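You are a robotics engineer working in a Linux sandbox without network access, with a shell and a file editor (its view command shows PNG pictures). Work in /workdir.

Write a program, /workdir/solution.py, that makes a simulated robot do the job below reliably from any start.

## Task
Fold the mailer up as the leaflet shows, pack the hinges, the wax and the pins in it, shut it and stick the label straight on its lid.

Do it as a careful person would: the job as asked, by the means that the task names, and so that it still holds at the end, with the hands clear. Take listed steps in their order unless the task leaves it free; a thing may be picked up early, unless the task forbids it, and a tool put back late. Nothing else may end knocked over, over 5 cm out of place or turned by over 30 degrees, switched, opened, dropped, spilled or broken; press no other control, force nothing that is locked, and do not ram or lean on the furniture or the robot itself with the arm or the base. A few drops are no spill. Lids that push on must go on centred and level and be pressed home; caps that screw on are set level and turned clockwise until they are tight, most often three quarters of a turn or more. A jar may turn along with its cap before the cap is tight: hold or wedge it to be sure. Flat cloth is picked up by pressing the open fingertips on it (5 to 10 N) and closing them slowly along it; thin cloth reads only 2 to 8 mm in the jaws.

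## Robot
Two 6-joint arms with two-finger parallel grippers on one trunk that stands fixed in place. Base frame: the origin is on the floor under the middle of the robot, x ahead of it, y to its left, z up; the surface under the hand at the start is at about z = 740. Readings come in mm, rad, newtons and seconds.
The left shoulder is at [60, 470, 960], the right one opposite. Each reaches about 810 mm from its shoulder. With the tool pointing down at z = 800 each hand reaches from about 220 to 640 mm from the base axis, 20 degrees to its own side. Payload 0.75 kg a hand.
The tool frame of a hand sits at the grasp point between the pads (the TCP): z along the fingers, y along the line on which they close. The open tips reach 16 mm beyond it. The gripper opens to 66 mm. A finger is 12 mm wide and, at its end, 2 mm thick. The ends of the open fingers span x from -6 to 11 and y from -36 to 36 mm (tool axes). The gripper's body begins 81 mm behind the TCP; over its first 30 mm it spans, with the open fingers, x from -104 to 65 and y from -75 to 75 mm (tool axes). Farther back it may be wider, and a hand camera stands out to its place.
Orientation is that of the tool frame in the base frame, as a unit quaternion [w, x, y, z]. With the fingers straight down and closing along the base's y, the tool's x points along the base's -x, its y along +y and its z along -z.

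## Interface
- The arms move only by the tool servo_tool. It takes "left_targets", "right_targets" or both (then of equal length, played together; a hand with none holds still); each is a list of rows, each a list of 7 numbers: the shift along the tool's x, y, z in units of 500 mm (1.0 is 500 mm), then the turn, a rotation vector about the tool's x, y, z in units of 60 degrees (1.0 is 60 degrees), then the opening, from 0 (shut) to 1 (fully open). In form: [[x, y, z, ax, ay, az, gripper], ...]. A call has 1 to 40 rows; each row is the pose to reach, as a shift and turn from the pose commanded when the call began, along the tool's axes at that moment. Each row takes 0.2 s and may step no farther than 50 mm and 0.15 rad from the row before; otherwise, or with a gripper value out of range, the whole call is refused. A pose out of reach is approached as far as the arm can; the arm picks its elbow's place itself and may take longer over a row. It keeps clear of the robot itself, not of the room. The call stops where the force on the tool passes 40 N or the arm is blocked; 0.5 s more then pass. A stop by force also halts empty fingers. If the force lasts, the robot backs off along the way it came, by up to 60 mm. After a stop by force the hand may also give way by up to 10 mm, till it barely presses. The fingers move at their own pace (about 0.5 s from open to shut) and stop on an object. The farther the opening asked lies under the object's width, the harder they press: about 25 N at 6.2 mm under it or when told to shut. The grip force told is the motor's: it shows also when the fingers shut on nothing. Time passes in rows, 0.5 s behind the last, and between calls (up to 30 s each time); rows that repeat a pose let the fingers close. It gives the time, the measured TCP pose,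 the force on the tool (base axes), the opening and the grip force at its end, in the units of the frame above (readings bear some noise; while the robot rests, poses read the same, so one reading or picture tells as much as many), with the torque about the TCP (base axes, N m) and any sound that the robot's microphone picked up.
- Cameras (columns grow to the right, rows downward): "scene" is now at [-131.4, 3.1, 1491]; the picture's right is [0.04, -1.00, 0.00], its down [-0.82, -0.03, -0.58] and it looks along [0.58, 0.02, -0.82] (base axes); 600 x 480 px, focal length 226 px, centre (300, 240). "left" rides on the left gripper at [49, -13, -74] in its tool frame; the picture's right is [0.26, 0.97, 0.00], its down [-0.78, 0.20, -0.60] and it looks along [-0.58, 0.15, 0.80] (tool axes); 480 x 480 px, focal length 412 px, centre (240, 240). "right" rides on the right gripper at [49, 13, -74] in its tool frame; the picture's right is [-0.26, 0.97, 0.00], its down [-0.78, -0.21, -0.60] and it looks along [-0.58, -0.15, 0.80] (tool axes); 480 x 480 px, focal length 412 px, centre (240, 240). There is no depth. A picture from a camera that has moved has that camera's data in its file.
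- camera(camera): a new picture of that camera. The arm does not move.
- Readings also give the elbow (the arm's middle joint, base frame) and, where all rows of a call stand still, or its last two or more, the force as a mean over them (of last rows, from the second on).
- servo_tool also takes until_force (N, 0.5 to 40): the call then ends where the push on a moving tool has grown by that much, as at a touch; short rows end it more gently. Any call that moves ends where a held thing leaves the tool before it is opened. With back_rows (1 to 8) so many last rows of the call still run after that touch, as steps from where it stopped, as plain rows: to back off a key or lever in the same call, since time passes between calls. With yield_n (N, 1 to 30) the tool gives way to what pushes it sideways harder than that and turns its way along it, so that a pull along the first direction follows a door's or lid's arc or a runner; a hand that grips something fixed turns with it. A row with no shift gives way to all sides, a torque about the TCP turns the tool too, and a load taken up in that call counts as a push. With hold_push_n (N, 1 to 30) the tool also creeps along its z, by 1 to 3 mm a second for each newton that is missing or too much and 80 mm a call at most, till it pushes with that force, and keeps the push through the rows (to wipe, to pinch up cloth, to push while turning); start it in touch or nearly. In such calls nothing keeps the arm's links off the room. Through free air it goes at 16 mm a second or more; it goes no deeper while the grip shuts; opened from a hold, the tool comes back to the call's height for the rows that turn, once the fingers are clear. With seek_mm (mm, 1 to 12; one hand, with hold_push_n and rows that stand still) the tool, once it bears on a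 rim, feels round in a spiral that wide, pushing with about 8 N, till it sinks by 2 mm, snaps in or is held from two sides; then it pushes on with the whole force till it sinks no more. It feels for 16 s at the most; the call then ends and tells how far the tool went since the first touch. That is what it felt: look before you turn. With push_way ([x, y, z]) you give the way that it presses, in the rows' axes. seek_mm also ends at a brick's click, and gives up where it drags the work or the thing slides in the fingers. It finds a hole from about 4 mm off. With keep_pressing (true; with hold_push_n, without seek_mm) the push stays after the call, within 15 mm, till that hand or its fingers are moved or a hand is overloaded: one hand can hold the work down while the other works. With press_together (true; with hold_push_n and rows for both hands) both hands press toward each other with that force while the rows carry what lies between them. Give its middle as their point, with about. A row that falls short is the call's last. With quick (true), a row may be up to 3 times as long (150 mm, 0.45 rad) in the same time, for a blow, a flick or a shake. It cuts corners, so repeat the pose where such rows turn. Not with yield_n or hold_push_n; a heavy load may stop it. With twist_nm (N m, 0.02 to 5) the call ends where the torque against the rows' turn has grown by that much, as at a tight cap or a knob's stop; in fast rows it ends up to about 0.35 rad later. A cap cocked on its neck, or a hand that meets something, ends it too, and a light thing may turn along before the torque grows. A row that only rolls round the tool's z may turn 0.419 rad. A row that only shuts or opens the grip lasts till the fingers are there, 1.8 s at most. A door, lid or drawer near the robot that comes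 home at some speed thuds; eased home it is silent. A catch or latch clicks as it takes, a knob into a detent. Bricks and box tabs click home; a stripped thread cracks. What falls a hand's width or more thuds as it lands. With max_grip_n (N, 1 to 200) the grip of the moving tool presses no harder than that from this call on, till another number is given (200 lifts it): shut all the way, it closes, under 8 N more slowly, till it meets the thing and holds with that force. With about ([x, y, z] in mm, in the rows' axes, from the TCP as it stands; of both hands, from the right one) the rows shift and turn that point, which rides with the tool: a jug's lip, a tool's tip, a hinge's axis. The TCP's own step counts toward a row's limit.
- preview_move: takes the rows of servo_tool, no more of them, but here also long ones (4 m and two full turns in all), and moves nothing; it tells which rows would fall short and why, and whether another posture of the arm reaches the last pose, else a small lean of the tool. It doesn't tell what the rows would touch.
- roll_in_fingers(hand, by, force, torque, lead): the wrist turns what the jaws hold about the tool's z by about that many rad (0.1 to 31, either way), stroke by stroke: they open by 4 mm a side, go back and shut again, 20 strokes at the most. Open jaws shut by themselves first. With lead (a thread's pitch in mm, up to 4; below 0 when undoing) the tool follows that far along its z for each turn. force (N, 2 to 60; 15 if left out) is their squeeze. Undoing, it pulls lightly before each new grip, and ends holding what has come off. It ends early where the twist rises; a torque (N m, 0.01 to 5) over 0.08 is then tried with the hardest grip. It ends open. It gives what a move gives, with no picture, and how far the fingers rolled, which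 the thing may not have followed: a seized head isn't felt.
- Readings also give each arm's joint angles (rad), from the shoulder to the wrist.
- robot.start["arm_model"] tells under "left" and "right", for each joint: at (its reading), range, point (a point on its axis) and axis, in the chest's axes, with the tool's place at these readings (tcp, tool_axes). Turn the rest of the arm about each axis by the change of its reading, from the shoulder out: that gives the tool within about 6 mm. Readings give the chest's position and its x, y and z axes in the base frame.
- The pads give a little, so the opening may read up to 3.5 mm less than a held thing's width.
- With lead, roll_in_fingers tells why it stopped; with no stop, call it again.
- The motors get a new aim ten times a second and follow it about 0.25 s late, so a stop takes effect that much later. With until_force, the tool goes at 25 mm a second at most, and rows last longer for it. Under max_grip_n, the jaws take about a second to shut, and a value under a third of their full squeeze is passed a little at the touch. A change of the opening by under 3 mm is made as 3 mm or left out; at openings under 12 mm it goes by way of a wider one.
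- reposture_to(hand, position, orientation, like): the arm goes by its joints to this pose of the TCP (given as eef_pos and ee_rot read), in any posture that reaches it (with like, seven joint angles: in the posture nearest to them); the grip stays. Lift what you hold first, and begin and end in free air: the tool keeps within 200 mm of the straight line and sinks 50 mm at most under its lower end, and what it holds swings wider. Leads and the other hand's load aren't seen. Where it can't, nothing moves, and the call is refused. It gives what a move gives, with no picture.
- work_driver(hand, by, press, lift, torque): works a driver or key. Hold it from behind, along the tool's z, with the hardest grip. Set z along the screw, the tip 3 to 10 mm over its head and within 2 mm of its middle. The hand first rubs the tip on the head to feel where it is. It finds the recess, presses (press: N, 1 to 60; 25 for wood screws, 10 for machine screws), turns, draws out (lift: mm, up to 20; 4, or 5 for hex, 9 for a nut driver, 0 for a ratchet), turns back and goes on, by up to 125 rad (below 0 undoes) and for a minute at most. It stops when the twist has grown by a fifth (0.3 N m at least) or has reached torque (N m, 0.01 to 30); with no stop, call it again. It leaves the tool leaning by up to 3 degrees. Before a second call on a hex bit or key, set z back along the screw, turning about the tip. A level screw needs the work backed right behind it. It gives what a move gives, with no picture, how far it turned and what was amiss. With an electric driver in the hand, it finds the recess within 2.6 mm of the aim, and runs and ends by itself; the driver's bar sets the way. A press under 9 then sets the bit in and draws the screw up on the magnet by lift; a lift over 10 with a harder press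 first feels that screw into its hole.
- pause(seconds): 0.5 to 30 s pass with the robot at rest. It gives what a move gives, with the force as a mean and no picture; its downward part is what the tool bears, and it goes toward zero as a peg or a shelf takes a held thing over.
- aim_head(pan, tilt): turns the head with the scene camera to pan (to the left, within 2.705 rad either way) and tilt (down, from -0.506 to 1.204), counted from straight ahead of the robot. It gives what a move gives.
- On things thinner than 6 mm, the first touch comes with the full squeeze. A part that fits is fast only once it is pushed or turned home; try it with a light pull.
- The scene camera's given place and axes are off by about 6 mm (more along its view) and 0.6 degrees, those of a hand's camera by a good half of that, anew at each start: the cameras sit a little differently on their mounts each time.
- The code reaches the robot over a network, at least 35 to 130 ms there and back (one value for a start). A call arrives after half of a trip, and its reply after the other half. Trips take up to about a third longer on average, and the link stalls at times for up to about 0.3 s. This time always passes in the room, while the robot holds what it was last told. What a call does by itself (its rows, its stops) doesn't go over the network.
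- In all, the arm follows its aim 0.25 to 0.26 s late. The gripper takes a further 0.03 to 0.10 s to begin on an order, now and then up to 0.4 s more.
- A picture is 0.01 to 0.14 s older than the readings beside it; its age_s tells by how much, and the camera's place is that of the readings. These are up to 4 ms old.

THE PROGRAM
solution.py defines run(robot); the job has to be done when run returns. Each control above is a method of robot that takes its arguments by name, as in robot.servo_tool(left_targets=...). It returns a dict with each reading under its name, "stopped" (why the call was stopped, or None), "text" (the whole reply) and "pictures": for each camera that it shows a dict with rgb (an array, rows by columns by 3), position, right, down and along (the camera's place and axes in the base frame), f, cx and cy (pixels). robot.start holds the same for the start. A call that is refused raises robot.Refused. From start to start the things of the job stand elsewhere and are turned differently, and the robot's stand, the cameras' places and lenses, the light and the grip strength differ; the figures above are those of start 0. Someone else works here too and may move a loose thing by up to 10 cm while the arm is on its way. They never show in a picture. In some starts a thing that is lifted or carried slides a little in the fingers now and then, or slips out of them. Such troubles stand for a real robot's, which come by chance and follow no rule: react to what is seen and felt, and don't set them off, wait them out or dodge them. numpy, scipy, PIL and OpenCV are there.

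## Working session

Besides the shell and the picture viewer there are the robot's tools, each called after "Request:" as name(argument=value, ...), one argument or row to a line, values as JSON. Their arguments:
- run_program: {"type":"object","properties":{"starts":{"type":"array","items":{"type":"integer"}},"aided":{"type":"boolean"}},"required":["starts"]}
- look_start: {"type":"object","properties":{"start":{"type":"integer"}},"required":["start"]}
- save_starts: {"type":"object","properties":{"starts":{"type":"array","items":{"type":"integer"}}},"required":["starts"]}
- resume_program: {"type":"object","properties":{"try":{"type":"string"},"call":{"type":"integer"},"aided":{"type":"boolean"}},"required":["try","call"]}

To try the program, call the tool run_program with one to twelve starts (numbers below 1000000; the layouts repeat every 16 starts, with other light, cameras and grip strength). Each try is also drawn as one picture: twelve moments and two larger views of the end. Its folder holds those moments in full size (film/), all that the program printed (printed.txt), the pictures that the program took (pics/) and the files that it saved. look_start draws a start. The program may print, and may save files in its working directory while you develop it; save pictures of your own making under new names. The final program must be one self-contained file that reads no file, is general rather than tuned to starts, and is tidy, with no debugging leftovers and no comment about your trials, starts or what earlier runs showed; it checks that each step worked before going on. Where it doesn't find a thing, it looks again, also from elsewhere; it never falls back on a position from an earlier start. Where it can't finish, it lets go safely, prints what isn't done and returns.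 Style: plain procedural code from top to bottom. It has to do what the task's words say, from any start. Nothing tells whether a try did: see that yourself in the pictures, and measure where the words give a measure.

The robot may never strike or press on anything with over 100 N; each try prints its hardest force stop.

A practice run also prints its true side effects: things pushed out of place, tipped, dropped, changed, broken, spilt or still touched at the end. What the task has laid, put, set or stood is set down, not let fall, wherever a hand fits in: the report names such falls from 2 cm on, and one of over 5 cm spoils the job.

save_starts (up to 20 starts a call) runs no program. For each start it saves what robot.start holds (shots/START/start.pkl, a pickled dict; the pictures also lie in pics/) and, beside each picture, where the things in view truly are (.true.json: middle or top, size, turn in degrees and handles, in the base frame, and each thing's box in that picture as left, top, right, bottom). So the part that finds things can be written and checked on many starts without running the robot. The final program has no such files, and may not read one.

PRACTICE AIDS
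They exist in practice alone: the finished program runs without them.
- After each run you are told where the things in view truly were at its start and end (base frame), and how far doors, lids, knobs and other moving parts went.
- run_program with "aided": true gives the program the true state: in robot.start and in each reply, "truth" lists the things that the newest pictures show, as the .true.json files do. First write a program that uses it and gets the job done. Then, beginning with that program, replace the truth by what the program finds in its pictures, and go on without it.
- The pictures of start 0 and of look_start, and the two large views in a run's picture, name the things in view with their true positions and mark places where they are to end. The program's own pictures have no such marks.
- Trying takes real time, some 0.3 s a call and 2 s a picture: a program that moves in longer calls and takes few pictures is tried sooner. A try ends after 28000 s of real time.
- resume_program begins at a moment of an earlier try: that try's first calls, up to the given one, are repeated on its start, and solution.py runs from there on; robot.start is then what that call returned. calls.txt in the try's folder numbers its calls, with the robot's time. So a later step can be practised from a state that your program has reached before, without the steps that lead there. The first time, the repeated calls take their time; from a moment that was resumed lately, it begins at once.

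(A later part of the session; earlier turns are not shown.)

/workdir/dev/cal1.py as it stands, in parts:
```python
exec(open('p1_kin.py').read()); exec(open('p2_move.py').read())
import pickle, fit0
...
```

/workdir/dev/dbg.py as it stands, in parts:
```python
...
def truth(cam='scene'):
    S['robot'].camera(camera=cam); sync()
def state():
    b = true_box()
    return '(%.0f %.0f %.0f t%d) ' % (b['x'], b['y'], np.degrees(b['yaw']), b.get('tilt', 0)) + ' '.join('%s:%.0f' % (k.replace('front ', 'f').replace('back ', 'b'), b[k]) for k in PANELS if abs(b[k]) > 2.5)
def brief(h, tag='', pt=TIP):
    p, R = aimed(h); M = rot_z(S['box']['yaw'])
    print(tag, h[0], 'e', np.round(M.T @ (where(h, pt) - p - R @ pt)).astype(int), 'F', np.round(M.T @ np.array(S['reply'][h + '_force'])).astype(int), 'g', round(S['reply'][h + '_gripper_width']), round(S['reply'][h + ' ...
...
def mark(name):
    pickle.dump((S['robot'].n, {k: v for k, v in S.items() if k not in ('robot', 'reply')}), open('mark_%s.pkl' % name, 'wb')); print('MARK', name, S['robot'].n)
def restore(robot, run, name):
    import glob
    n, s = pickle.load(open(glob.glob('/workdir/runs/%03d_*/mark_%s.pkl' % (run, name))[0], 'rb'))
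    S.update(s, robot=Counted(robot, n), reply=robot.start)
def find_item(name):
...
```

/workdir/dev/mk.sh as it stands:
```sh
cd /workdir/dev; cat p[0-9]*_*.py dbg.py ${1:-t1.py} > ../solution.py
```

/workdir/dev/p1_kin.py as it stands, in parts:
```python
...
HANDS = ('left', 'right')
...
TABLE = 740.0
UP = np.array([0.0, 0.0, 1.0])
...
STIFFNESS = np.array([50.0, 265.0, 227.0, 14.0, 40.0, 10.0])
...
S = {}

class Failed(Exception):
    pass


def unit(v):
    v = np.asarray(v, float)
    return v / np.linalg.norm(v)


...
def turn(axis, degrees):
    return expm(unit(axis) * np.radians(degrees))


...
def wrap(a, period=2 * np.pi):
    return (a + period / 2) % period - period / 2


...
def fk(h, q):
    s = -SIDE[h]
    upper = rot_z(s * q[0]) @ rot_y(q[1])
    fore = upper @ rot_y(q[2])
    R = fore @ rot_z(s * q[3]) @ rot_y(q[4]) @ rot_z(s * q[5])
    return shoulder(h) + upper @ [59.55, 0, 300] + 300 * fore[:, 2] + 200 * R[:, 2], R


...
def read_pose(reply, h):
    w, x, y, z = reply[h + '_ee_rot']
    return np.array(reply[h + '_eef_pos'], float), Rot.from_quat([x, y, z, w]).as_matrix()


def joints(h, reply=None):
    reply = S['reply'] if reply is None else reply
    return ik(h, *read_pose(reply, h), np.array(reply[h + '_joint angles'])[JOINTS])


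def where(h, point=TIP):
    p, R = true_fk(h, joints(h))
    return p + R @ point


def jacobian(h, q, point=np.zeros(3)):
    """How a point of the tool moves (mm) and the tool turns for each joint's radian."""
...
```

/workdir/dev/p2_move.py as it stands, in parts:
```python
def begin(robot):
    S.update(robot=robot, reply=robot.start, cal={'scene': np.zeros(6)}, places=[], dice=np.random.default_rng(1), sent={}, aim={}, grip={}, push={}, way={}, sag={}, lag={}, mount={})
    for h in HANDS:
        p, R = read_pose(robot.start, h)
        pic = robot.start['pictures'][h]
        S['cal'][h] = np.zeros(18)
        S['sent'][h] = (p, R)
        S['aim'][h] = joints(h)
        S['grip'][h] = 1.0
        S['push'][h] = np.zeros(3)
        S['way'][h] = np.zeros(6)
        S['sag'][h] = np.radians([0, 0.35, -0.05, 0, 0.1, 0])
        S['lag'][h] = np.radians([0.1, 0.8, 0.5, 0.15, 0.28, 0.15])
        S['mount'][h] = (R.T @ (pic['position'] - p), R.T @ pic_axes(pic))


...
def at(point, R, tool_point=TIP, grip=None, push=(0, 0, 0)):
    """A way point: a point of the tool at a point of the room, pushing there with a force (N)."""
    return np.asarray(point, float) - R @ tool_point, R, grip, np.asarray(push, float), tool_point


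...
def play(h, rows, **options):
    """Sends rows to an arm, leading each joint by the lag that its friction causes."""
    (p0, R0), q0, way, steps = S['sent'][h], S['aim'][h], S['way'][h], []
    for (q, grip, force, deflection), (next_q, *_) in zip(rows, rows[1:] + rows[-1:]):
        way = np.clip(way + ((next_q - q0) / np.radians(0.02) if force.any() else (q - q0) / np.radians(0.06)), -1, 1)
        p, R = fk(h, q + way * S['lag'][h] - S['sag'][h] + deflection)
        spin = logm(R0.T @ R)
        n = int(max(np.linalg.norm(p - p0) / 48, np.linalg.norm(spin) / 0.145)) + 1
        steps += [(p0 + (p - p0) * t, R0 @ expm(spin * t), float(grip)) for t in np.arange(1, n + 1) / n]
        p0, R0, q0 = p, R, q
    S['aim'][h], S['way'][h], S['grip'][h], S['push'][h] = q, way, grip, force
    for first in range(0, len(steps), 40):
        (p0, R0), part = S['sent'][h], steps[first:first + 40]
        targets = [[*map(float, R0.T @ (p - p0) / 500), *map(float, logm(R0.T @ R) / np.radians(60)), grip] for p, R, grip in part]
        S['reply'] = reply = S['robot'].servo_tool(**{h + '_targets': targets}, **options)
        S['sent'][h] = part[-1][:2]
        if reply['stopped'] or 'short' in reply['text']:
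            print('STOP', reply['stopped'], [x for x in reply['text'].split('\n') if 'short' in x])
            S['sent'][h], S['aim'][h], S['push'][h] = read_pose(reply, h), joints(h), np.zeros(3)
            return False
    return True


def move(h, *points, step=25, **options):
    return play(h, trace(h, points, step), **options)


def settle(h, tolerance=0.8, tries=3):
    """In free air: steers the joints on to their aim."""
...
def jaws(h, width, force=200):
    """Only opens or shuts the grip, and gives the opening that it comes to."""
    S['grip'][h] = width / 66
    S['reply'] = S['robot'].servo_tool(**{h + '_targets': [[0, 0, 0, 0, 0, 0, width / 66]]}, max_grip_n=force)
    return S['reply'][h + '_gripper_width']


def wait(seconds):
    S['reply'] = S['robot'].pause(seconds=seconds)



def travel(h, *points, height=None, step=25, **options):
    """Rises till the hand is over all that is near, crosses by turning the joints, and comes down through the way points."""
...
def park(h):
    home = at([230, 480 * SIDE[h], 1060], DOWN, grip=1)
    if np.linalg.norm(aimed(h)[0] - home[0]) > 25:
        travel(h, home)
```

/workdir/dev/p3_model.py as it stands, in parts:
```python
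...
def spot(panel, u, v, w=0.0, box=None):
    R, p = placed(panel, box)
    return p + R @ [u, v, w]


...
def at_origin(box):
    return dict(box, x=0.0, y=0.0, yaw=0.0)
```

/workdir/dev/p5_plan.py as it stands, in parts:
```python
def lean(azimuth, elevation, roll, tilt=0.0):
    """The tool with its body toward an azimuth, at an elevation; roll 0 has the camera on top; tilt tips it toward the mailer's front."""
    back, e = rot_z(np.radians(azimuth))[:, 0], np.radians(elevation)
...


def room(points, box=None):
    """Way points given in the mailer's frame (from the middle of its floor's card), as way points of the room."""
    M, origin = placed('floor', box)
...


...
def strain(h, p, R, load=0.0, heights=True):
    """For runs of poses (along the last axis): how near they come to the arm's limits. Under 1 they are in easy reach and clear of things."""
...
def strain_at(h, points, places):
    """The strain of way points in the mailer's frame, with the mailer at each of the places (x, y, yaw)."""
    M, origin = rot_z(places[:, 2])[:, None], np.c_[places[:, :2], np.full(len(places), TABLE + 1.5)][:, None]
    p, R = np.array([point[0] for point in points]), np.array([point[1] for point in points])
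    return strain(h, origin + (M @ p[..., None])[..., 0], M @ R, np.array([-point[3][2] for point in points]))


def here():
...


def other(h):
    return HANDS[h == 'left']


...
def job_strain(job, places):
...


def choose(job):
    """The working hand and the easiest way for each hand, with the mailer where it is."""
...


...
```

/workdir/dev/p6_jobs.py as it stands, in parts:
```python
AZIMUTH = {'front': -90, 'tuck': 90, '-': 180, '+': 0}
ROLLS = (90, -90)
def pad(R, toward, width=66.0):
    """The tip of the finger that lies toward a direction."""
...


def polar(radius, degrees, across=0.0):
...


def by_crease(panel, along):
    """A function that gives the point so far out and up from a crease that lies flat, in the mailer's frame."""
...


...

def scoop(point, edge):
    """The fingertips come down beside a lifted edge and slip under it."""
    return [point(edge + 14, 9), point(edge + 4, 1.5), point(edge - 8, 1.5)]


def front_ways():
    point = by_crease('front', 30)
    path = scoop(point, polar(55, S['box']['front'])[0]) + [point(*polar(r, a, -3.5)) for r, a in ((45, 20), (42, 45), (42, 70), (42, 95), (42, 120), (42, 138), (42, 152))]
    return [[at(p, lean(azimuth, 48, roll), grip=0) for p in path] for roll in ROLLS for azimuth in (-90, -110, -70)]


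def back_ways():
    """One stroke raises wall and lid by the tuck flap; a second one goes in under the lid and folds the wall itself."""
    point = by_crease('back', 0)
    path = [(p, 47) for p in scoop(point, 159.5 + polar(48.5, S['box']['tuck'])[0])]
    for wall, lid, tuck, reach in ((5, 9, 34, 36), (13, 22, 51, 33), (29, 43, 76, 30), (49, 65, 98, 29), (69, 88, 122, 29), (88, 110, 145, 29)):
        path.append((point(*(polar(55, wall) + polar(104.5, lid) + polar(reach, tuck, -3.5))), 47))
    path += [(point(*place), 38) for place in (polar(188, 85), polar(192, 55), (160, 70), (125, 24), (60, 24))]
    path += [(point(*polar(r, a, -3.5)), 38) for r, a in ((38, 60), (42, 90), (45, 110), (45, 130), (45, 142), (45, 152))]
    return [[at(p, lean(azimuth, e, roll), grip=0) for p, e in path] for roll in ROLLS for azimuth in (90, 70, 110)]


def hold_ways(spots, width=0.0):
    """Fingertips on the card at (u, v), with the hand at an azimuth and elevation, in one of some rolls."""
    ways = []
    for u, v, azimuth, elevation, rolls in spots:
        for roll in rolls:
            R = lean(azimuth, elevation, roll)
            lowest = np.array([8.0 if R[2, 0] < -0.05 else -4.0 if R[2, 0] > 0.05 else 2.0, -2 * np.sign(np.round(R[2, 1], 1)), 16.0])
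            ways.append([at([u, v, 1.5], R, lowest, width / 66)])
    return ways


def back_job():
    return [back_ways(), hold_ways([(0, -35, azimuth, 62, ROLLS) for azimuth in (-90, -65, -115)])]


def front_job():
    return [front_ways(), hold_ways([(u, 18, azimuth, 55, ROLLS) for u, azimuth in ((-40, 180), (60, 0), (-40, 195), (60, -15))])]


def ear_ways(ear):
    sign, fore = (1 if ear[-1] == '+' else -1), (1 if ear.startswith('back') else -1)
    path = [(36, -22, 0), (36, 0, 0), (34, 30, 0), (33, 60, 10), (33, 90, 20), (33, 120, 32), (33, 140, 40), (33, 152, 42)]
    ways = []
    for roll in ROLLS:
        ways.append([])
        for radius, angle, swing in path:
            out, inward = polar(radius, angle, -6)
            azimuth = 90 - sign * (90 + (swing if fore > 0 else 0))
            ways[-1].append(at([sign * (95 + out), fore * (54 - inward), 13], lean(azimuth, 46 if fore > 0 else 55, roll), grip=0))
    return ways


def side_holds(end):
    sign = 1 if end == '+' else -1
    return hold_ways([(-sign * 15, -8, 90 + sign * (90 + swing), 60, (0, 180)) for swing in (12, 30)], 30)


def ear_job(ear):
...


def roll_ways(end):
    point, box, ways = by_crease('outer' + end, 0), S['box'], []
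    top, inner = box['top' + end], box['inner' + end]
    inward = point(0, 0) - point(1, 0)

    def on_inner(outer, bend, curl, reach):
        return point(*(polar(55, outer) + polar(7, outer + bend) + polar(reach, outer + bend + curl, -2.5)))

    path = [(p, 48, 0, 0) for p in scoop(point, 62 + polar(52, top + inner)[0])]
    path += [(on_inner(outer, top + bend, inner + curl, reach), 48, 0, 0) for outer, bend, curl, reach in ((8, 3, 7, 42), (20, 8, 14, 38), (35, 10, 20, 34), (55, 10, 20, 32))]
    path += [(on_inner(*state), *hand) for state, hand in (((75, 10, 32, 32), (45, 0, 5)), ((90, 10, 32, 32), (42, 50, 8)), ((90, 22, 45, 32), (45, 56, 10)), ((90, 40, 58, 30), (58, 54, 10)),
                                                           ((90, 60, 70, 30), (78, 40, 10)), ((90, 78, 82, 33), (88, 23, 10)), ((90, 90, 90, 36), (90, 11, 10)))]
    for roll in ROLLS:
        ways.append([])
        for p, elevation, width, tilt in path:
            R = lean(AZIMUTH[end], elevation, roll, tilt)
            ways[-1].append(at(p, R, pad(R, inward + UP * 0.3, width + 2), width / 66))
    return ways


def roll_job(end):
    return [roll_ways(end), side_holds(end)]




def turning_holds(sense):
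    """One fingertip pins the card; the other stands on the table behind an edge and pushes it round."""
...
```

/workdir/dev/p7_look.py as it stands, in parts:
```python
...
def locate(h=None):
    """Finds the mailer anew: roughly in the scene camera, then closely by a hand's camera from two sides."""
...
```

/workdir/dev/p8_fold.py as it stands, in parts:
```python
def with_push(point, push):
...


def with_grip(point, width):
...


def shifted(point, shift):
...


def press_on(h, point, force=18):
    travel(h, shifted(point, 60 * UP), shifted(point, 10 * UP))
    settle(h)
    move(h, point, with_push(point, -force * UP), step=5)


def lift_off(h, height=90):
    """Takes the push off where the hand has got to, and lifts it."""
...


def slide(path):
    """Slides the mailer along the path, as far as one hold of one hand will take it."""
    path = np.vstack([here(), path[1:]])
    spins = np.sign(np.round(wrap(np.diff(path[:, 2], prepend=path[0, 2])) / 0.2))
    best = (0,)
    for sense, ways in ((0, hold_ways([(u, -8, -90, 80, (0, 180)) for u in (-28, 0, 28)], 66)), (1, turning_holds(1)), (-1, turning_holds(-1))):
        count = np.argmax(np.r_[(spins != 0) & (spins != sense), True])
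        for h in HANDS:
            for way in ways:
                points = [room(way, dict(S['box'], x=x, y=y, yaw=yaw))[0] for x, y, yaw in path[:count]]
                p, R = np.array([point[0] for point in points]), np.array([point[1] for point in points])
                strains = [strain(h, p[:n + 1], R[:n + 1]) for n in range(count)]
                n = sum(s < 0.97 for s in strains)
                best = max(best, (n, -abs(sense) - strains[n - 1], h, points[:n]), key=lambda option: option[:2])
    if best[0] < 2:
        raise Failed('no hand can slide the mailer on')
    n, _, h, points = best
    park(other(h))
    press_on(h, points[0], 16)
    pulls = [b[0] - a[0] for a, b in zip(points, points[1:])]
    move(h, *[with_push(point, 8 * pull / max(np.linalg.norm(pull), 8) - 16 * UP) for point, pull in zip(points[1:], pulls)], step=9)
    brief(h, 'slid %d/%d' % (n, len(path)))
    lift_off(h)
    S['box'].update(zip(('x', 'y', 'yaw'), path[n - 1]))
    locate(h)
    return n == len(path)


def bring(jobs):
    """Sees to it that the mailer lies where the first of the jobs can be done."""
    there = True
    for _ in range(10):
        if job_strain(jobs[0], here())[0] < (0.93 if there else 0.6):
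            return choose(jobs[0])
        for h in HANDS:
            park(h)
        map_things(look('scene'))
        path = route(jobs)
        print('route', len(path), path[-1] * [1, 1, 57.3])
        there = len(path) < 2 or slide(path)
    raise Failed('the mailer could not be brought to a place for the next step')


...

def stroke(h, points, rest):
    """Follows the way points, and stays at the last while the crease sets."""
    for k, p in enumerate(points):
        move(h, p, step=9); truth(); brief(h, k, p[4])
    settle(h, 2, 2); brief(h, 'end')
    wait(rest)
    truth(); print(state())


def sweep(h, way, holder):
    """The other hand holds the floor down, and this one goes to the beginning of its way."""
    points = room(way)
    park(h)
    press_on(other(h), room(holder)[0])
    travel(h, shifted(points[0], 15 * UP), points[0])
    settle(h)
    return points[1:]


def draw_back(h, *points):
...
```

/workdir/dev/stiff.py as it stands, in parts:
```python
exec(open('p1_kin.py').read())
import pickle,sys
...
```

View /workdir/m.png

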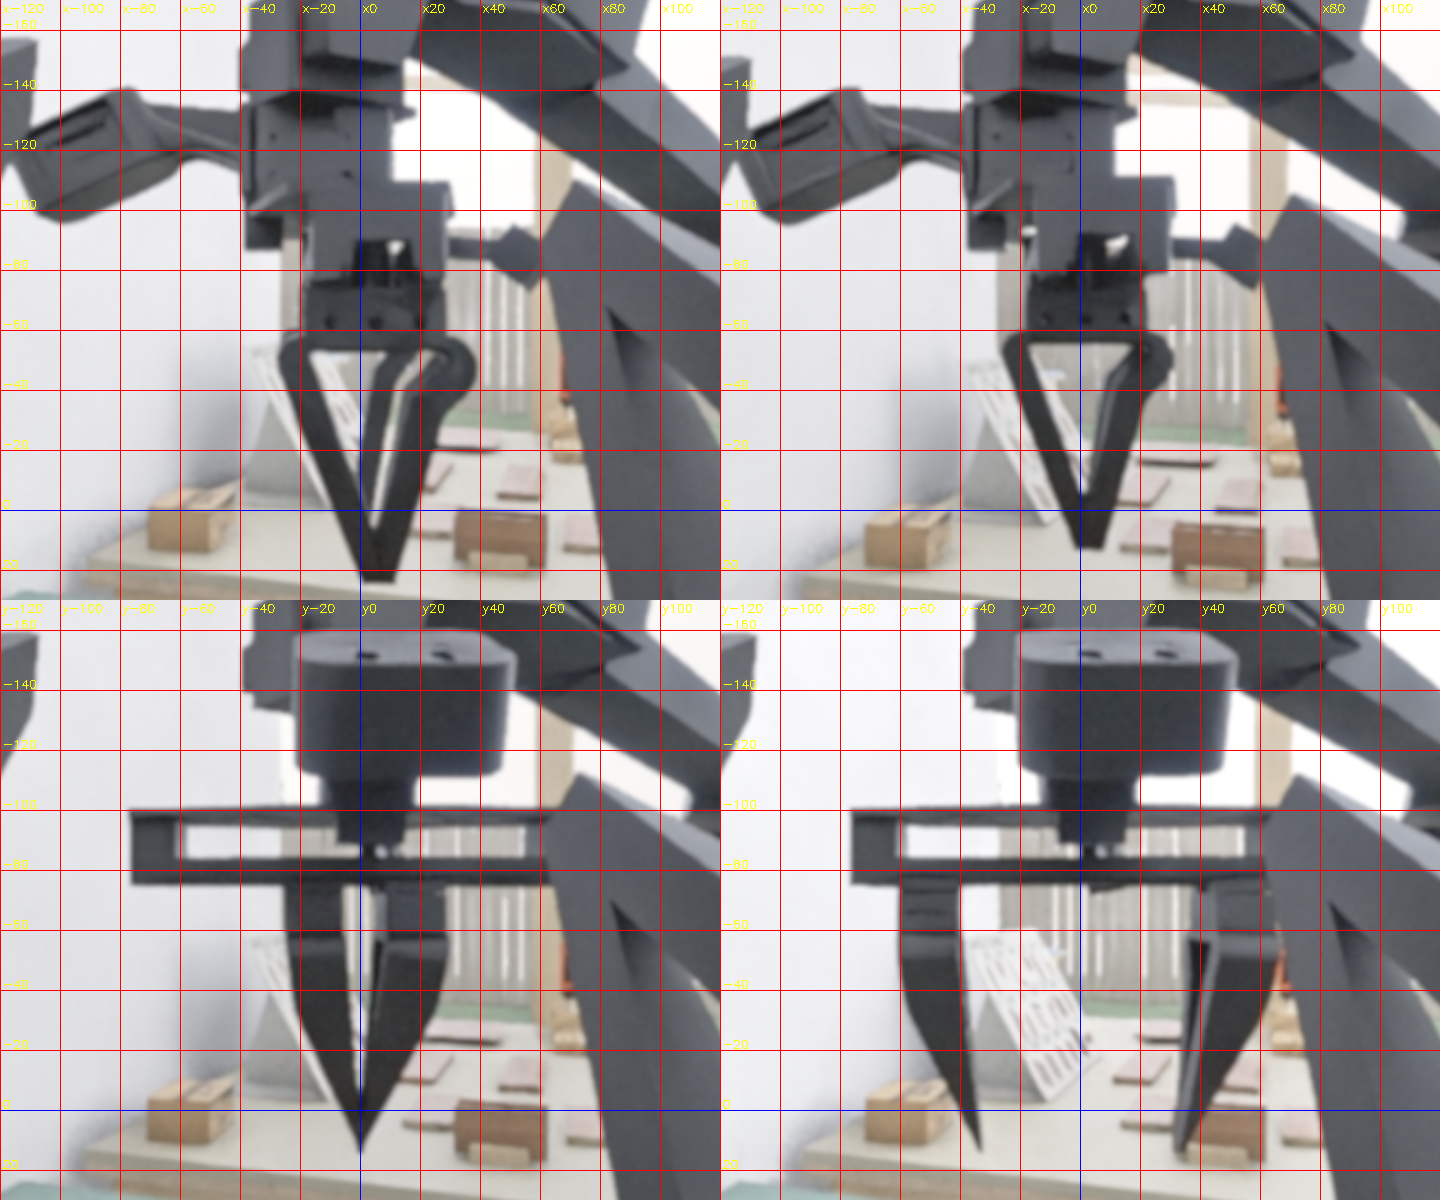

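```bash
cd /workdir/dev; python3 - <<'E'
p='p1_kin.py'; s=open(p).read()
a=s.index("BODY = "); b=s.index("S = {}")
s=s[:a]+'''BODY = np.array([(x, y, z) for xs, ys, zs in (((-18, 25), (-76, 76), (-100, -76)), ((62,), (-25, 25), (-92, -74)), ((-108,), (-28, 28), (-138, -98)), ((-25, 29), (-58, 58), (-48,)))
                 for x in xs for y in ys for z in zs], float)
'''+s[b:]
open(p,'w').write(s)

p='p6_jobs.py'; s=open(p).read()
a=s.index("def scoop"); b=s.index("def hold_ways")
s=s[:a]+'''def scoop(point, edge):
    """The fingertips come down beside a lifted edge and slip under it."""
    return [(point(out, up), np.zeros(3)) for out, up in ((edge + 14, 10), (edge + 4, 2.5), (edge - 8, 2.5))]


def behind(point, lengths, angles, force):
    """The place at the back of the last of a chain of panels, and a push square to that panel."""
    place = sum(polar(length, angle) for length, angle in zip(lengths, angles)) + polar(0, angles[-1], -3.5)
    return point(*place), point(*polar(0, angles[-1], force)) - point(0, 0)


def front_ways(u):
    point = by_crease('front', u)
    path = scoop(point, polar(55, S['box']['front'])[0]) + [behind(point, [r], [a], 5) for r, a in ((45, 25), (43, 45), (43, 70), (43, 95), (43, 120), (44, 137), (45, 150))]
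    return [[at(p, lean(azimuth, 48, roll), grip=0, push=push) for p, push in path] for roll in ROLLS for azimuth in (-90, -110, -70)]


def back_ways():
    """One stroke raises wall and lid by the tuck flap; a second one goes in under the lid and folds the wall itself."""
    point = by_crease('back', 0)
    first = scoop(point, 159.5 + polar(48.5, S['box']['tuck'])[0])
    first += [behind(point, (55, 104.5, reach), angles, 1) for reach, *angles in ((36, 5, 9, 34), (33, 13, 22, 51), (30, 29, 43, 76), (29, 49, 65, 98), (29, 69, 88, 122), (29, 88, 108, 142))]
    second = [(point(*place), np.zeros(3)) for place in (polar(188, 85), polar(192, 55), (160, 70), (125, 26), (60, 26))]
    second += [behind(point, [r], [a], force) for r, a, force in ((40, 60, 2), (44, 90, 5), (46, 110, 5), (46, 128, 6), (47, 140, 8), (47, 151, 9))]
    return [[at(p, lean(azimuth, e, roll), grip=0, push=push) for path, e in ((first, 47), (second, 38)) for p, push in path] for roll in ROLLS for azimuth in (90, 70, 110)]


'''+s[b:]
a=s.index("def back_job"); b=s.index("def side_holds")
s=s[:a]+'''def back_job():
    return [back_ways(), hold_ways([(0, -38, azimuth, 52, ROLLS) for azimuth in (-90, -65, -115)])]


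def front_job():
    return [front_ways(35), hold_ways([(-50, 26, azimuth, 68, ROLLS) for azimuth in (180, 190)])]


def ear_ways(ear):
    sign, fore = (1 if ear[-1] == '+' else -1), (1 if ear.startswith('back') else -1)
    path = [(36, -26, 0), (36, 0, 0), (34, 30, 0), (33, 60, 10), (33, 90, 20), (33, 120, 32), (34, 140, 40), (35, 152, 42)]
    ways = []
    for roll in ROLLS:
        ways.append([])
        for radius, angle, swing in path:
            (out, inward), push = polar(radius, angle, -5), polar(0, angle, 1.7 * (angle > 0))
            azimuth = 90 - sign * (90 + (swing if fore > 0 else 0))
            ways[-1].append(at([sign * (95 + out), fore * (54 - inward), 14], lean(azimuth, 46 if fore > 0 else 55, roll), grip=0, push=[sign * push[0], -fore * push[1], 0]))
    return ways


'''+s[b:]
a=s.index("def roll_ways"); b=s.index("def roll_job")
s=s[:a]+'''def roll_ways(end):
    """One fingertip lifts the side and rolls it over the ears; the other comes to stand outside it, so that the jaws end round the double wall."""
    point, box, ways = by_crease('outer' + end, 0), S['box'], []
    top, inner = box['top' + end], box['inner' + end]
    inward = point(0, 0) - point(1, 0)

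    def on_inner(outer, bend, curl, reach, force):
        return behind(point, (55, 7, reach), np.cumsum([outer, bend, curl]), force)

    path = [(p, 48, 0, 0) for p in scoop(point, 62 + polar(52, top + inner)[0])]
    path += [(on_inner(outer, top + bend, inner + curl, reach, 1), 48, 0, 0) for outer, bend, curl, reach in ((8, 3, 7, 42), (20, 8, 14, 38), (35, 10, 20, 34), (55, 10, 20, 32))]
    path += [(on_inner(*state), *hand) for state, hand in (((75, 10, 32, 32, 1.5), (45, 0, 5)), ((90, 10, 32, 32, 2), (42, 50, 8)), ((90, 22, 45, 32, 3), (45, 56, 10)), ((90, 40, 58, 30, 4), (58, 54, 10)),
                                                           ((90, 60, 70, 30, 3), (78, 40, 10)), ((90, 78, 82, 33, 1), (88, 23, 10)), ((90, 90, 90, 36, 0), (90, 11, 10)))]
    for roll in ROLLS:
        ways.append([])
        for (p, push), elevation, width, tilt in path:
            R = lean(AZIMUTH[end], elevation, roll, tilt)
            ways[-1].append(at(p, R, pad(R, inward + UP * 0.3, width + 2), width / 66, push))
    return ways


'''+s[b:]
s+='''

def wall_grips():
    """The jaws round the top of the standing front wall."""
    turns = [(u, turn([0, 1, 0], pitch) @ lean(0, 90, roll)) for u in (-32, 32) for pitch in (0, -25, 25) for roll in (0, 180)]
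    return [[at(spot('front', u, -90, box=at_origin(S['box'])) - UP * (TABLE + 1.5), turn([1, 0, 0], 90 - S['box']['front']) @ R, grip=0)] for u, R in turns]
'''
open(p,'w').write(s)

p='p5_plan.py'; s=open(p).read()
s=s.replace("np.array([-point[3][2] for point in points]))","np.array([20.0 * (point[3][2] < -15) for point in points]))")
open(p,'w').write(s)

p='p8_fold.py'; s=open(p).read()
a=s.index("def slide"); b=s.index("def bring")
s=s[:a]+'''def slide(path):
    """Slides the mailer along the path, as far as one hold of one hand will take it."""
    path, standing = np.vstack([here(), path[1:]]), S['box']['front'] > 60
    spins = np.sign(np.round(wrap(np.diff(path[:, 2], prepend=path[0, 2])) / 0.2))
    holds = [(0, wall_grips())] if standing else [(0, hold_ways([(u, -8, -90, 80, (0, 180)) for u in (-28, 0, 28)], 66)), (1, turning_holds(1)), (-1, turning_holds(-1))]
    best = (0,)
    for sense, ways in holds:
        count = np.argmax(np.r_[(spins != 0) & (spins != sense) & (not standing), True])
        for h in HANDS:
            for way in ways:
                points = [room(way, dict(S['box'], x=x, y=y, yaw=yaw))[0] for x, y, yaw in path[:count]]
                p, R = np.array([point[0] for point in points]), np.array([point[1] for point in points])
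                strains = [strain(h, p[:n + 1], R[:n + 1]) for n in range(count)]
                n = sum(s < 0.97 for s in strains)
                best = max(best, (n, -abs(sense) - strains[n - 1], h, points[:n]), key=lambda option: option[:2])
    if best[0] < 2:
        raise Failed('no hand can slide the mailer on')
    n, _, h, points = best
    park(other(h))
    if standing:
        travel(h, with_grip(shifted(points[0], -45 * points[0][1][:, 2]), 36), with_grip(points[0], 36))
        settle(h)
        jaws(h, 0, 15)
        move(h, *points[1:], step=12)
        settle(h)
        jaws(h, 36)
    else:
        press_on(h, points[0], 16)
        pulls = [b[0] - a[0] for a, b in zip(points, points[1:])]
        move(h, *[with_push(point, 8 * pull / max(np.linalg.norm(pull), 8) - 16 * UP) for point, pull in zip(points[1:], pulls)], step=9)
    brief(h, 'slid %d/%d' % (n, len(path)))
    lift_off(h)
    S['box'].update(zip(('x', 'y', 'yaw'), path[n - 1]))
    locate(h)
    return n == len(path)


'''+s[b:]
a=s.index("def stroke"); b=s.index("def sweep")
s=s[:a]+'''def stroke(h, points, rest, most=20, show=0):
    """Follows the way points, pushes on till the last is reached, and stays there while the crease sets."""
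    move(h, *points[:len(points) - show], step=9) if show < len(points) else None
    for k, p in enumerate(points[max(len(points) - show, 0):]):
        move(h, p, step=9); truth(); brief(h, k, p[4])
    p, R, _, push, tip = points[-1]
    way, force = unit(push), np.linalg.norm(push)
    for _ in range(5):
        short = way @ (p + R @ tip - where(h, tip))
        if short < 1 or force >= most:
            break
        give = np.sum((way @ jacobian(h, S['aim'][h], tip)[:3]) ** 2 / STIFFNESS) / 1000
        force = min(force + 1.3 * short / give, most)
        move(h, with_push(points[-1], way * force))
    wait(rest)
    truth(); brief(h, 'end %.1f N short %.1f' % (force, short), tip)


'''+s[b:]
open(p,'w').write(s)
E
cat > t1.py <<'E'
def run(robot):
    restore(robot, 43, 'back')
    h, way, holder = choose(back_job()); print(h, job_strain(back_job(), here()), job_strain(front_job(), here()))
    points = sweep(h, way, holder)
    stroke(h, points[:8], 6, 1)
    stroke(h, points[8:], 8, show=3)
    draw_back(h); truth(); print(state())
    locate()
    h, way, holder = bring([front_job()])
    mark('front')
    stroke(h, sweep(h, way, holder), 8, show=3)
    draw_back(h); truth(); print(state())
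    locate()
    bring([ear_job('back ear-'), ear_job('front ear-'), roll_job('-')])
    mark('ears')
    for ear in ('back ear-', 'front ear-'):
        h, way, holder = bring([ear_job(ear)])
        stroke(h, sweep(h, way, holder), 8, 6, show=4)
        draw_back(h); truth(); print(state()); locate()
    mark('earsdone')
E
sh mk.sh
```

```text
(no output)
```

Request:
resume_program(
  try="043_start7",
  call=279,
  aided=true,
)

```text
start 7: the program crashed; ended at 1224 s after 216 calls; force stops 8, the hardest at 43 N; side effects: none; picture: runs/046_start7/film.png
truly, at the start (base frame, mm): mailer middle [365.0, 29.0, 741.0], turned -107.0 degrees; hinges middle [320.0, 397.0, 753.0], turned -41.0 degrees; mailer inside top [369.0, 28.0, 743.0], turned -107.0 degrees; wax middle [482.0, 465.0, 750.0], turned -83.0 degrees; pins middle [619.0, 186.0, 752.0], turned 80.0 degrees; label middle [417.0, -301.0, 815.0], turned -75.0 degrees; mailer left inner wall middle [420.0, 207.0, 741.0], turned to 0.0 degrees (shut 90.0, open 0.0); mailer left wall top middle [411.0, 179.0, 741.0], turned to 0.0 degrees (shut 90.0, open 0.0); mailer left front ear middle [324.0, 166.0, 741.0], turned to -0.0 degrees (shut 90.0, open 0.0); mailer left outer wall middle [402.0, 149.0, 741.0], turned to -0.0 degrees (shut 90.0, open 0.0); mailer right front ear middle [253.0, -61.0, 741.0], turned to -0.0 degrees (shut 90.0, open 0.0); mailer right outer wall middle [327.0, -92.0, 741.0], turned to -0.0 degrees (shut 90.0, open 0.0); mailer front wall middle [287.0, 53.0, 741.0], turned to 0.0 degrees (shut 90.0, open 0.0); mailer right wall top middle [318.0, -121.0, 741.0], turned to 0.0 degrees (shut 90.0, open 0.0); mailer left back ear middle [477.0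, 118.0, 741.0], turned to 0.0 degrees (shut 90.0, open 0.0); mailer right inner wall middle [309.0, -150.0, 741.0], turned to 0.0 degrees (shut 90.0, open 0.0)
truly, at the end (base frame, mm): mailer middle [358.0, -33.0, 742.0], turned 87.0 degrees; hinges middle [519.0, 587.0, 753.0], turned 0.0 degrees; mailer inside top [354.0, -33.0, 743.0], turned 87.0 degrees; wax middle [397.0, 573.0, 750.0], turned -1.0 degrees; pins middle [400.0, 488.0, 752.0], turned 180.0 degrees; label middle [418.0, -298.0, 815.0], turned -77.0 degrees; mailer tuck flap middle [228.0, -26.0, 905.0], turned to 21.2 degrees (shut 90.0, open 0.0); mailer left lid wing middle [255.0, -135.0, 839.0], turned to -0.0 degrees (shut 90.0, open 0.0); mailer lid middle [261.0, -28.0, 838.0], turned to -19.1 degrees (shut 90.0, open 0.0); mailer right lid wing middle [267.0, 79.0, 839.0], turned to 0.1 degrees (shut 90.0, open 0.0); mailer left back ear middle [286.0, -148.0, 765.0], turned to -13.5 degrees (shut 90.0, open 0.0); mailer back wall middle [297.0, -30.0, 768.0], turned to 75.5 degrees (shut 90.0, open 0.0); mailer left outer wall middle [351.0, -159.0, 741.0], turned to -0.0 degrees (shut 90.0, open 0.0); mailer left wall top middle [350.0, -190.0, 742.0], turned to 0.4 degrees (shut 90.0, open 0.0); mailer left inner wall middle [348.0, -219.0, 749.0], turned to 15.5 degrees (shut 90.0, open 0.0); mailer right back ear middle [298.0, 88.0, 765.0], turned to -13.5 degrees (shut 90.0, open 0.0)
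truly, parts that move: mailer left inner wall turns from 90 (shut) to 0 (open) degrees: 0 at the start, 0 to 15.7 on the way, 15.5 at the end; mailer left wall top turns from 90 (shut) to 0 (open) degrees: 0 at the start, 0 to 0.5 on the way, 0.4 at the end; mailer left front ear turns from 90 (shut) to 0 (open) degrees: -0 at the start, -1.2 to 0.8 on the way, -0.5 at the end; mailer left outer wall turns from 90 (shut) to 0 (open) degrees: -0 at the start, -0.1 to 0.5 on the way, -0 at the end; mailer right front ear turns from 90 (shut) to 0 (open) degrees: -0 at the start, -0 to -0 on the way, 0 at the end; mailer right outer wall turns from 90 (shut) to 0 (open) degrees: -0 at the start, -0.9 to 0.3 on the way, 0.1 at the end; mailer front wall turns from 90 (shut) to 0 (open) degrees: 0 at the start, 0 to 18 on the way, 15.5 at the end; mailer right wall top turns from 90 (shut) to 0 (open) degrees: 0 at the start, -4.3 to 0.8 on the way, -1.2 at the end
id 2/14 r e [0 0 0] F [7 4 4] g 66 0 (372 -40 -5 t0) front:18 back:74 lid:-18 tuck:21 bear-:-14 inner-:16 bear+:-14 inner+:16
seen [3.  3.4 0.4] 80 0.42 0.1
seen [2.7 3.3 0.5] 180 0.67 0.21
route 14 [335.  -30.   97.5]
STOP stopped in row 3 (right hand): the force on the tool passed its limit at 43 N (the readings are from after the stop); the commanded pose is now the measured one []
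slid 2/14 r e [0 0 0] F [7 7 3] g 66 0 (372 -39 -4 t0) front:18 back:74 lid:-18 tuck:21 bear-:-14 inner-:16 bear+:-14 inner+:15
seen [ 2.2  3.2 -0.2] 96 0.57 0.34
seen [ 2.1  2.9 -0.1] 200 0.72 0.51
route 14 [350.  -30.   97.5]
STOP stopped in row 4 (right hand): the force on the tool passed its limit at 43 N (the readings are from after the stop); the commanded pose is now the measured one []
slid 2/14 r e [0 0 0] F [8 6 4] g 66 0 (373 -37 -3 t0) front:18 back:74 lid:-18 tuck:21 bear-:-14 inner-:16 bear+:-14 top+:-4 inner+:8
seen [-1.2  3.  -0.2] 77 0.56 1.51
seen [ 0.9  2.8 -0.4] 182 0.71 1.21
route 14 [335.  -30.   97.5]
STOP stopped in row 4 (right hand): the force on the tool passed its limit at 43 N (the readings are from after the stop); the commanded pose is now the measured one []
slid 2/14 r e [0 0 0] F [3 2 7] g 66 0 (375 -35 -3 t0) front:18 back:75 lid:-18 tuck:21 bear-:-14 inner-:16 bear+:-14 top+:-4 inner+:8
seen [11.8  3.2 -3.4] 66 0.56 2.13
seen [ 1.2  1.4 -0.2] 138 0.6 2.32
route 14 [335.  -30.   97.5]
slid 6/14 r e [ 22 -12   0] F [-12   4  27] g 66 0 (367 -45 34 t0) front:16 back:74 lid:-19 tuck:21 bear-:-14 inner-:16 bear+:-14 inner+:14
seen [1.9 4.3 0.3] 134 0.49 0.43
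seen [1.6 3.8 0.3] 122 0.71 0.61
route 9 [335.  -30.   97.5]
slid 9/9 r e [  8 -10   2] F [-13   3  18] g 66 0 (358 -30 87 t0) front:16 back:76 lid:-19 tuck:21 bear-:-14 inner-:16 bear+:-14 inner+:14
seen [1.5 2.1 0.4] 188 0.74 0.59
seen [1.6 2.3 0.2] 257 0.83 0.58
Traceback (most recent call last):
  File "solution.py", line 1109, in run
    bring([ear_job('back ear-'), ear_job('front ear-'), roll_job('-')])
    ~~~~~^^^^^^^^^^^^^^^^^^^^^^^^^^^^^^^^^^^^^^^^^^^^^^^^^^^^^^^^^^^^^^
  File "solution.py", line 929, in bring
    raise Failed('the mailer could not be brought to a place for the next step')
<run_path>.Failed: the mailer could not be brought to a place for the next step
```

```bash
cd /workdir; f=$(ls -d runs/* | tail -1)/printed.txt; head -c $(( $(stat -c %s $f) - 2300 )) $f
```

```text
left [0.3] [0.6]
end 1.0 N short -3.1 l e [ 1 -1 -3] F [-4  3  2] g 0 24 (367 -67 -14 t0) front:18 back:97 lid:9 tuck:28 inner-:16 inner+:20
0 l e [-8 -6  0] F [-7 10 10] g 0 24 (367 -66 -14 t0) front:18 back:129 lid:-11 tuck:25 inner-:16 inner+:20
1 l e [-7 -3  0] F [-9 13 16] g 0 24 (367 -67 -14 t0) front:18 back:138 lid:-26 tuck:25 bear-:-6 inner-:16 bear+:-6 inner+:20
STOP stopped in row 2 (right hand): the force on the tool passed its limit at 40 N (the readings are from after the stop); the commanded pose is now the measured one []
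2 l e [0 0 0] F [-3  2  5] g 0 24 (368 -69 -14 t0) front:18 back:142 lid:-33 tuck:21 bear-:-18 inner-:16 bear+:-18 inner+:20
end 10.8 N short 0.8 l e [-6 -5  1] F [-4  9 17] g 0 24 (368 -69 -14 t0) front:18 back:147 lid:-41 tuck:21 bear-:-30 inner-:16 bear+:-30 inner+:20
(368 -69 -15 t0) front:18 back:85 lid:-17 tuck:21 bear-:-14 inner-:16 bear+:-14 inner+:20
seen [2.3 3.4 0.6] 136 0.64 0.29
seen [2.2 2.7 0.7] 195 0.6 0.65
MARK front 311
0 r e [-6 21 29] F [-2 -3  1] g 0 26 (369 -68 -14 t0) front:18 back:74 lid:-18 tuck:21 bear-:-14 inner-:16 bear+:-14 inner+:20
1 r e [-5 20 26] F [-3 -4  2] g 0 26 (369 -68 -14 t0) front:18 back:74 lid:-18 tuck:21 bear-:-14 inner-:16 bear+:-14 inner+:20
2 r e [-4 17 24] F [-2 -4  2] g 0 26 (369 -68 -14 t0) front:18 back:74 lid:-18 tuck:21 bear-:-14 inner-:16 bear+:-14 inner+:20
end 20.0 N short 1.1 r e [-20  20  12] F [-1 -1  2] g 0 26 (369 -68 -14 t0) front:18 back:74 lid:-18 tuck:21 bear-:-14 inner-:16 bear+:-14 inner+:20
(368 -66 -14 t0) front:18 back:74 lid:-18 tuck:21 bear-:-14 inner-:16 bear+:-14 inner+:20
seen [2.  3.4 0.2] 201 0.72 0.37
seen [2.4 2.6 0.2] 208 0.75 0.63
route 15 [335.  -30.   97.5]
slid 4/15 r e [-32  32   7] F [-7 -8  2] g 66 0 (364 -48 -5 t0) front:18 back:74 lid:-18 tuck:21 bear-:-14 inner-:16 bear+:-14 inner+:15
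STOP None ['right hand out of reach, approached as far as the arm can: row 3 (row 3: the arm is stretched; short by 11.0 mm and 0.0 rad)']
seen [ 0.7  1.8 -0. ] 132 0.75 0.53
seen [ 0.8  2.5 -0.2] 150 0.58 0.53
route 14 [335.  -30.   97.5]
STOP stopped in row 3 (right hand): the force on the tool passed its limit at 43 N (the readings are from after the stop); the commanded pose is now the measured one []
slid 2/14 r e [0 0 0] F [-2 -2 13] g 66 0 (366 -47 -6 t0) front:18 back:74 lid:-18 tuck:21 bear-:-14 inner-:16 bear+:-14 inner+:16
seen [ 2.3  3.  -0.3] 146 0.55 0.22
seen [ 2.4  3.1 -0.2] 174 0.6 0.33
route 14 [335.  -30.   97.5]
STOP stopped in row 3 (right hand): the force on the tool passed its limit at 43 N (the readings are from after the stop); the commanded pose is now the measured one []
slid 2/14 r e [0 0 0] F [9 7 5] g 66 0 (368 -43 -5 t0) front:18 back:74 lid:-18 tuck:21 bear-:-14 inner-:16 bear+:-14 top+:-4 inner+:11
seen [ 2.6  3.2 -0.1] 87 0.4 0.09
seen [ 2.6  2.9 -0. ] 199 0.7 0.3
route 14 [335.  -30.   97.5]
STOP stopped in row 3 (right hand): the force on the tool passed its limit at 40 N (the readings are from after the stop); the commanded pose is now the measured one []
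slid 2/14 r e [0 0 0] F [-7 -6 17] g 65 0 (371 -41 -5 t0) front:18 back:74 lid:-18 tuck:21 bear-:-14 inner-:16 bear+:-14 inner+:16
seen [2.6 3.3 0.2] 94 0.43 0.13
seen [2.2 3.3 0.1] 153 0.67 0.29
route 14 [335.  -30.   97.5]
STOP stopped in row 3 (right hand): the force on the tool passed its limit at 42 N (the readings are from after the stop); the commanded pose is now the measured one []
slid 2/14 r e [0 0 0] F [7 4 4] g 66 0 (372 -40 -5 t0) front:18 back:74 lid:-18 tuck:21 bear-:-14 inner-:16 bear+:-14 inner+:16
seen [3.  3.4 0.4] 80 0.42 0.1
seen [2.7 3.3 0.5] 180 0.67 0.21
route 14 [
```

```bash
cd /workdir/dev; python3 - <<'E'
p='p1_kin.py'; s=open(p).read()
s=s.replace("class Failed(Exception):\n    pass\n","class Failed(Exception):\n    pass\n\n\nclass Bumped(Exception):\n    pass\n")
open(p,'w').write(s)
p='p2_move.py'; s=open(p).read()
a=s.index("        if reply['stopped'] or 'short'"); b=s.index("def move(h")
s=s[:a]+'''        if reply['stopped'] or 'short by' in reply['text']:
            return halted(h, reply)
    return True


def halted(h, reply):
    """After a stop the hands' commands are their measured poses. A touch that was asked for is no bump."""
    print('STOP', reply['stopped'], [x for x in reply['text'].split('\\n') if 'short' in x])
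    for hand in HANDS if reply['stopped'] else [h]:
        if hand == h or hand in reply['stopped']:
            S['sent'][hand], S['aim'][hand], S['push'][hand] = read_pose(reply, hand), joints(hand), np.zeros(3)
        S['unsure'].add(hand)
    if 'limit' in (reply['stopped'] or '') or 'blocked' in (reply['stopped'] or ''):
        raise Bumped(reply['stopped'])
    return False


'''+s[b:]
s=s.replace("places=[], dice","places=[], unsure=set(), dice")
s=s.replace("""        travel(h, home)
""","""        travel(h, home)
    if h in S['unsure']:
        S['unsure'].remove(h)
        print('sync', h, np.degrees(joints(h) - S['aim'][h]))
        p, R = S['sent'][h] = fk(h, S['aim'][h])
        S['reply'] = S['robot'].reposture_to(hand=h, position=p.tolist(), orientation=np.roll(Rot.from_matrix(R).as_quat(), 1).tolist(), like=np.insert(S['aim'][h], 2, 0).tolist())
        print('sync', h, np.degrees(joints(h) - S['aim'][h]))
""")
open(p,'w').write(s)
p='p8_fold.py'; s=open(p).read()
s=s.replace("def press_on(h, point, force=18)","def press_on(h, point, force=12)")
open(p,'w').write(s)
p='p6_jobs.py'; s=open(p).read()
s=s.replace("path = [(36, -26, 0), (36, 0, 0),","path = [(36, min(S['box'][ear], 0) - 24, 0), (36, 0, 0),")
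open(p,'w').write(s)
p='dbg.py'; s=open(p).read()
s=s.replace("reply=robot.start)","reply=robot.start); S.setdefault('unsure', set())")
open(p,'w').write(s)
E
sed -i "s/    stroke(h, points\[8:\], 8, show=3)/    stroke(h, points[8:], 8, show=2); brief(other(h), 'holder')/; s/sweep(h, way, holder), 8, show=3/sweep(h, way, holder), 8, show=2/" t1.py; sh mk.sh
```

```text
(no output)
```

Request:
resume_program(
  try="043_start7",
  call=279,
  aided=true,
)

```text
start 7: the program crashed; ended at 881 s after 85 calls; force stops 1, the hardest at 40 N; side effects: parcel is still touched; parcel left back ear is still touched; picture: runs/047_start7/film.png
truly, at the start (base frame, mm): mailer middle [365.0, 29.0, 741.0], turned -107.0 degrees; hinges middle [320.0, 397.0, 753.0], turned -41.0 degrees; mailer inside top [369.0, 28.0, 743.0], turned -107.0 degrees; wax middle [482.0, 465.0, 750.0], turned -83.0 degrees; pins middle [619.0, 186.0, 752.0], turned 80.0 degrees; label middle [417.0, -301.0, 815.0], turned -75.0 degrees; mailer left inner wall middle [420.0, 207.0, 741.0], turned to 0.0 degrees (shut 90.0, open 0.0); mailer left wall top middle [411.0, 179.0, 741.0], turned to 0.0 degrees (shut 90.0, open 0.0); mailer left front ear middle [324.0, 166.0, 741.0], turned to -0.0 degrees (shut 90.0, open 0.0); mailer left outer wall middle [402.0, 149.0, 741.0], turned to -0.0 degrees (shut 90.0, open 0.0); mailer right front ear middle [253.0, -61.0, 741.0], turned to -0.0 degrees (shut 90.0, open 0.0); mailer right outer wall middle [327.0, -92.0, 741.0], turned to -0.0 degrees (shut 90.0, open 0.0); mailer front wall middle [287.0, 53.0, 741.0], turned to 0.0 degrees (shut 90.0, open 0.0); mailer right wall top middle [318.0, -121.0, 741.0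], turned to 0.0 degrees (shut 90.0, open 0.0); mailer left back ear middle [477.0, 118.0, 741.0], turned to 0.0 degrees (shut 90.0, open 0.0); mailer right inner wall middle [309.0, -150.0, 741.0], turned to 0.0 degrees (shut 90.0, open 0.0)
truly, at the end (base frame, mm): mailer middle [336.0, -34.0, 741.0], turned 94.0 degrees; hinges middle [519.0, 587.0, 753.0], turned 0.0 degrees; mailer inside top [332.0, -34.0, 743.0], turned 94.0 degrees; wax middle [397.0, 573.0, 750.0], turned -1.0 degrees; pins middle [400.0, 488.0, 752.0], turned 180.0 degrees; label middle [417.0, -301.0, 815.0], turned -75.0 degrees; mailer left back ear middle [276.0, -156.0, 764.0], turned to -14.5 degrees (shut 90.0, open 0.0); mailer left lid wing middle [235.0, -148.0, 833.0], turned to -3.9 degrees (shut 90.0, open 0.0); mailer front wall middle [398.0, -29.0, 768.0], turned to 73.5 degrees (shut 90.0, open 0.0); mailer back wall middle [273.0, -38.0, 767.0], turned to 69.7 degrees (shut 90.0, open 0.0); mailer left outer wall middle [345.0, -159.0, 742.0], turned to 0.1 degrees (shut 90.0, open 0.0); mailer left wall top middle [347.0, -190.0, 742.0], turned to 0.4 degrees (shut 90.0, open 0.0); mailer right outer wall middle [328.0, 92.0, 742.0], turned to 0.1 degrees (shut 90.0, open 0.0); mailer left inner wall middle [349.0, -219.0, 749.0], turned to 15.6 degrees (shut 90.0, open 0.0); mailer right front ear middle [395.0, 89.0, 765.0], turned to -13.2 degrees (shut 90.0, open 0.0); mailer right back ear middle [260.0, 79.0, 764.0], turned to -15.7 degrees (shut 90.0, open 0.0)
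truly, parts that move: mailer left inner wall turns from 90 (shut) to 0 (open) degrees: 0 at the start, 0 to 15.7 on the way, 15.6 at the end; mailer left wall top turns from 90 (shut) to 0 (open) degrees: 0 at the start, 0 to 0.5 on the way, 0.4 at the end; mailer left front ear turns from 90 (shut) to 0 (open) degrees: -0 at the start, -29.3 to -0 on the way, -13.2 at the end; mailer left outer wall turns from 90 (shut) to 0 (open) degrees: -0 at the start, -0 to 0.1 on the way, 0.1 at the end; mailer right front ear turns from 90 (shut) to 0 (open) degrees: -0 at the start, -29.3 to -0 on the way, -13.2 at the end; mailer right outer wall turns from 90 (shut) to 0 (open) degrees: -0 at the start, -0 to 0.2 on the way, 0.1 at the end; mailer front wall turns from 90 (shut) to 0 (open) degrees: 0 at the start, 0 to 147.2 on the way, 73.5 at the end; mailer right wall top turns from 90 (shut) to 0 (open) degrees: 0 at the start, 0 to 0.8 on the way, 0.6 at the end
 bear+:-22 inner+:20
end 10.0 N short -1.0 l e [-6 -5 -2] F [-3  7 15] g 0 24 (367 -66 -14 t0) front:18 back:152 lid:-45 tuck:21 bear-:-49 inner-:16 bear+:-49 inner+:20
holder r e [-1  0 -2] F [-2 -3 19] g 0 0 (367 -66 -14 t0) front:18 back:152 lid:-45 tuck:21 bear-:-49 inner-:16 bear+:-49 inner+:20
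(367 -67 -14 t0) front:18 back:88 lid:-19 tuck:21 bear-:-24 inner-:16 bear+:-24 inner+:20
seen [ 2.3  3.7 -0.1] 126 0.72 0.29
seen [ 2.6  3.2 -0. ] 208 0.65 0.57
MARK front 309
0 r e [-6  3 -1] F [-3 -9  6] g 0 26 (368 -66 -14 t0) front:136 back:76 lid:-20 tuck:21 bear-:-24 inner-:16 bear+:-24 inner+:20
1 r e [-5  1  1] F [ -6 -13  15] g 0 26 (369 -65 -13 t0) front:144 back:76 lid:-20 tuck:21 fear-:-19 bear-:-24 inner-:16 fear+:-19 bear+:-24 inner+:20
end 5.0 N short 0.4 r e [-5  3 -1] F [-4 -9 10] g 0 26 (369 -65 -13 t0) front:147 back:76 lid:-20 tuck:21 fear-:-29 bear-:-24 inner-:16 fear+:-29 bear+:-24 inner+:20
(369 -64 -13 t0) front:87 back:76 lid:-20 tuck:21 fear-:-13 bear-:-24 inner-:16 fear+:-13 bear+:-24 inner+:20
seen [2.1 3.4 0.3] 216 0.8 0.21
seen [2.6 3.2 0.2] 244 0.78 0.51
route 15 [335.  -30.   97.5]
slid 15/15 r e [-1  0 -1] F [-2 -3  2] g 36 0 (332 -34 97 t0) front:87 back:75 lid:-22 tuck:21 fear-:-13 bear-:-24 inner-:16 fear+:-13 bear+:-24 inner+:20
seen [0.8 2.2 0.2] 170 0.73 0.48
seen [1.  2.9 0.2] 155 0.64 0.51
MARK ears 356
STOP stopped in row 35 (right hand): the force on the tool passed its limit at 40 N (the readings are from after the stop); the commanded pose is now the measured one []
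Traceback (most recent call last):
  File "solution.py", line 1133, in run
    stroke(h, sweep(h, way, holder), 8, 6, show=4)
              ~~~~~^^^^^^^^^^^^^^^^
  File "solution.py", line 1003, in sweep
    travel(h, shifted(points[0], 15 * UP), points[0])
    ~~~~~~^^^^^^^^^^^^^^^^^^^^^^^^^^^^^^^^^^^^^^^^^^^
  File "solution.py", line 264, in travel
    return play(h, rows + trace(h, points, step, rows[-1]), **options)
  File "solution.py", line 203, in play
    return halted(h, reply)
  File "solution.py", line 215, in halted
    raise Bumped(reply['stopped'])
<run_path>.Bumped: stopped in row 35 (right hand): the force on the tool passed its limit at 40 N (the readings are from after the stop); the commanded pose is now the measured one
```

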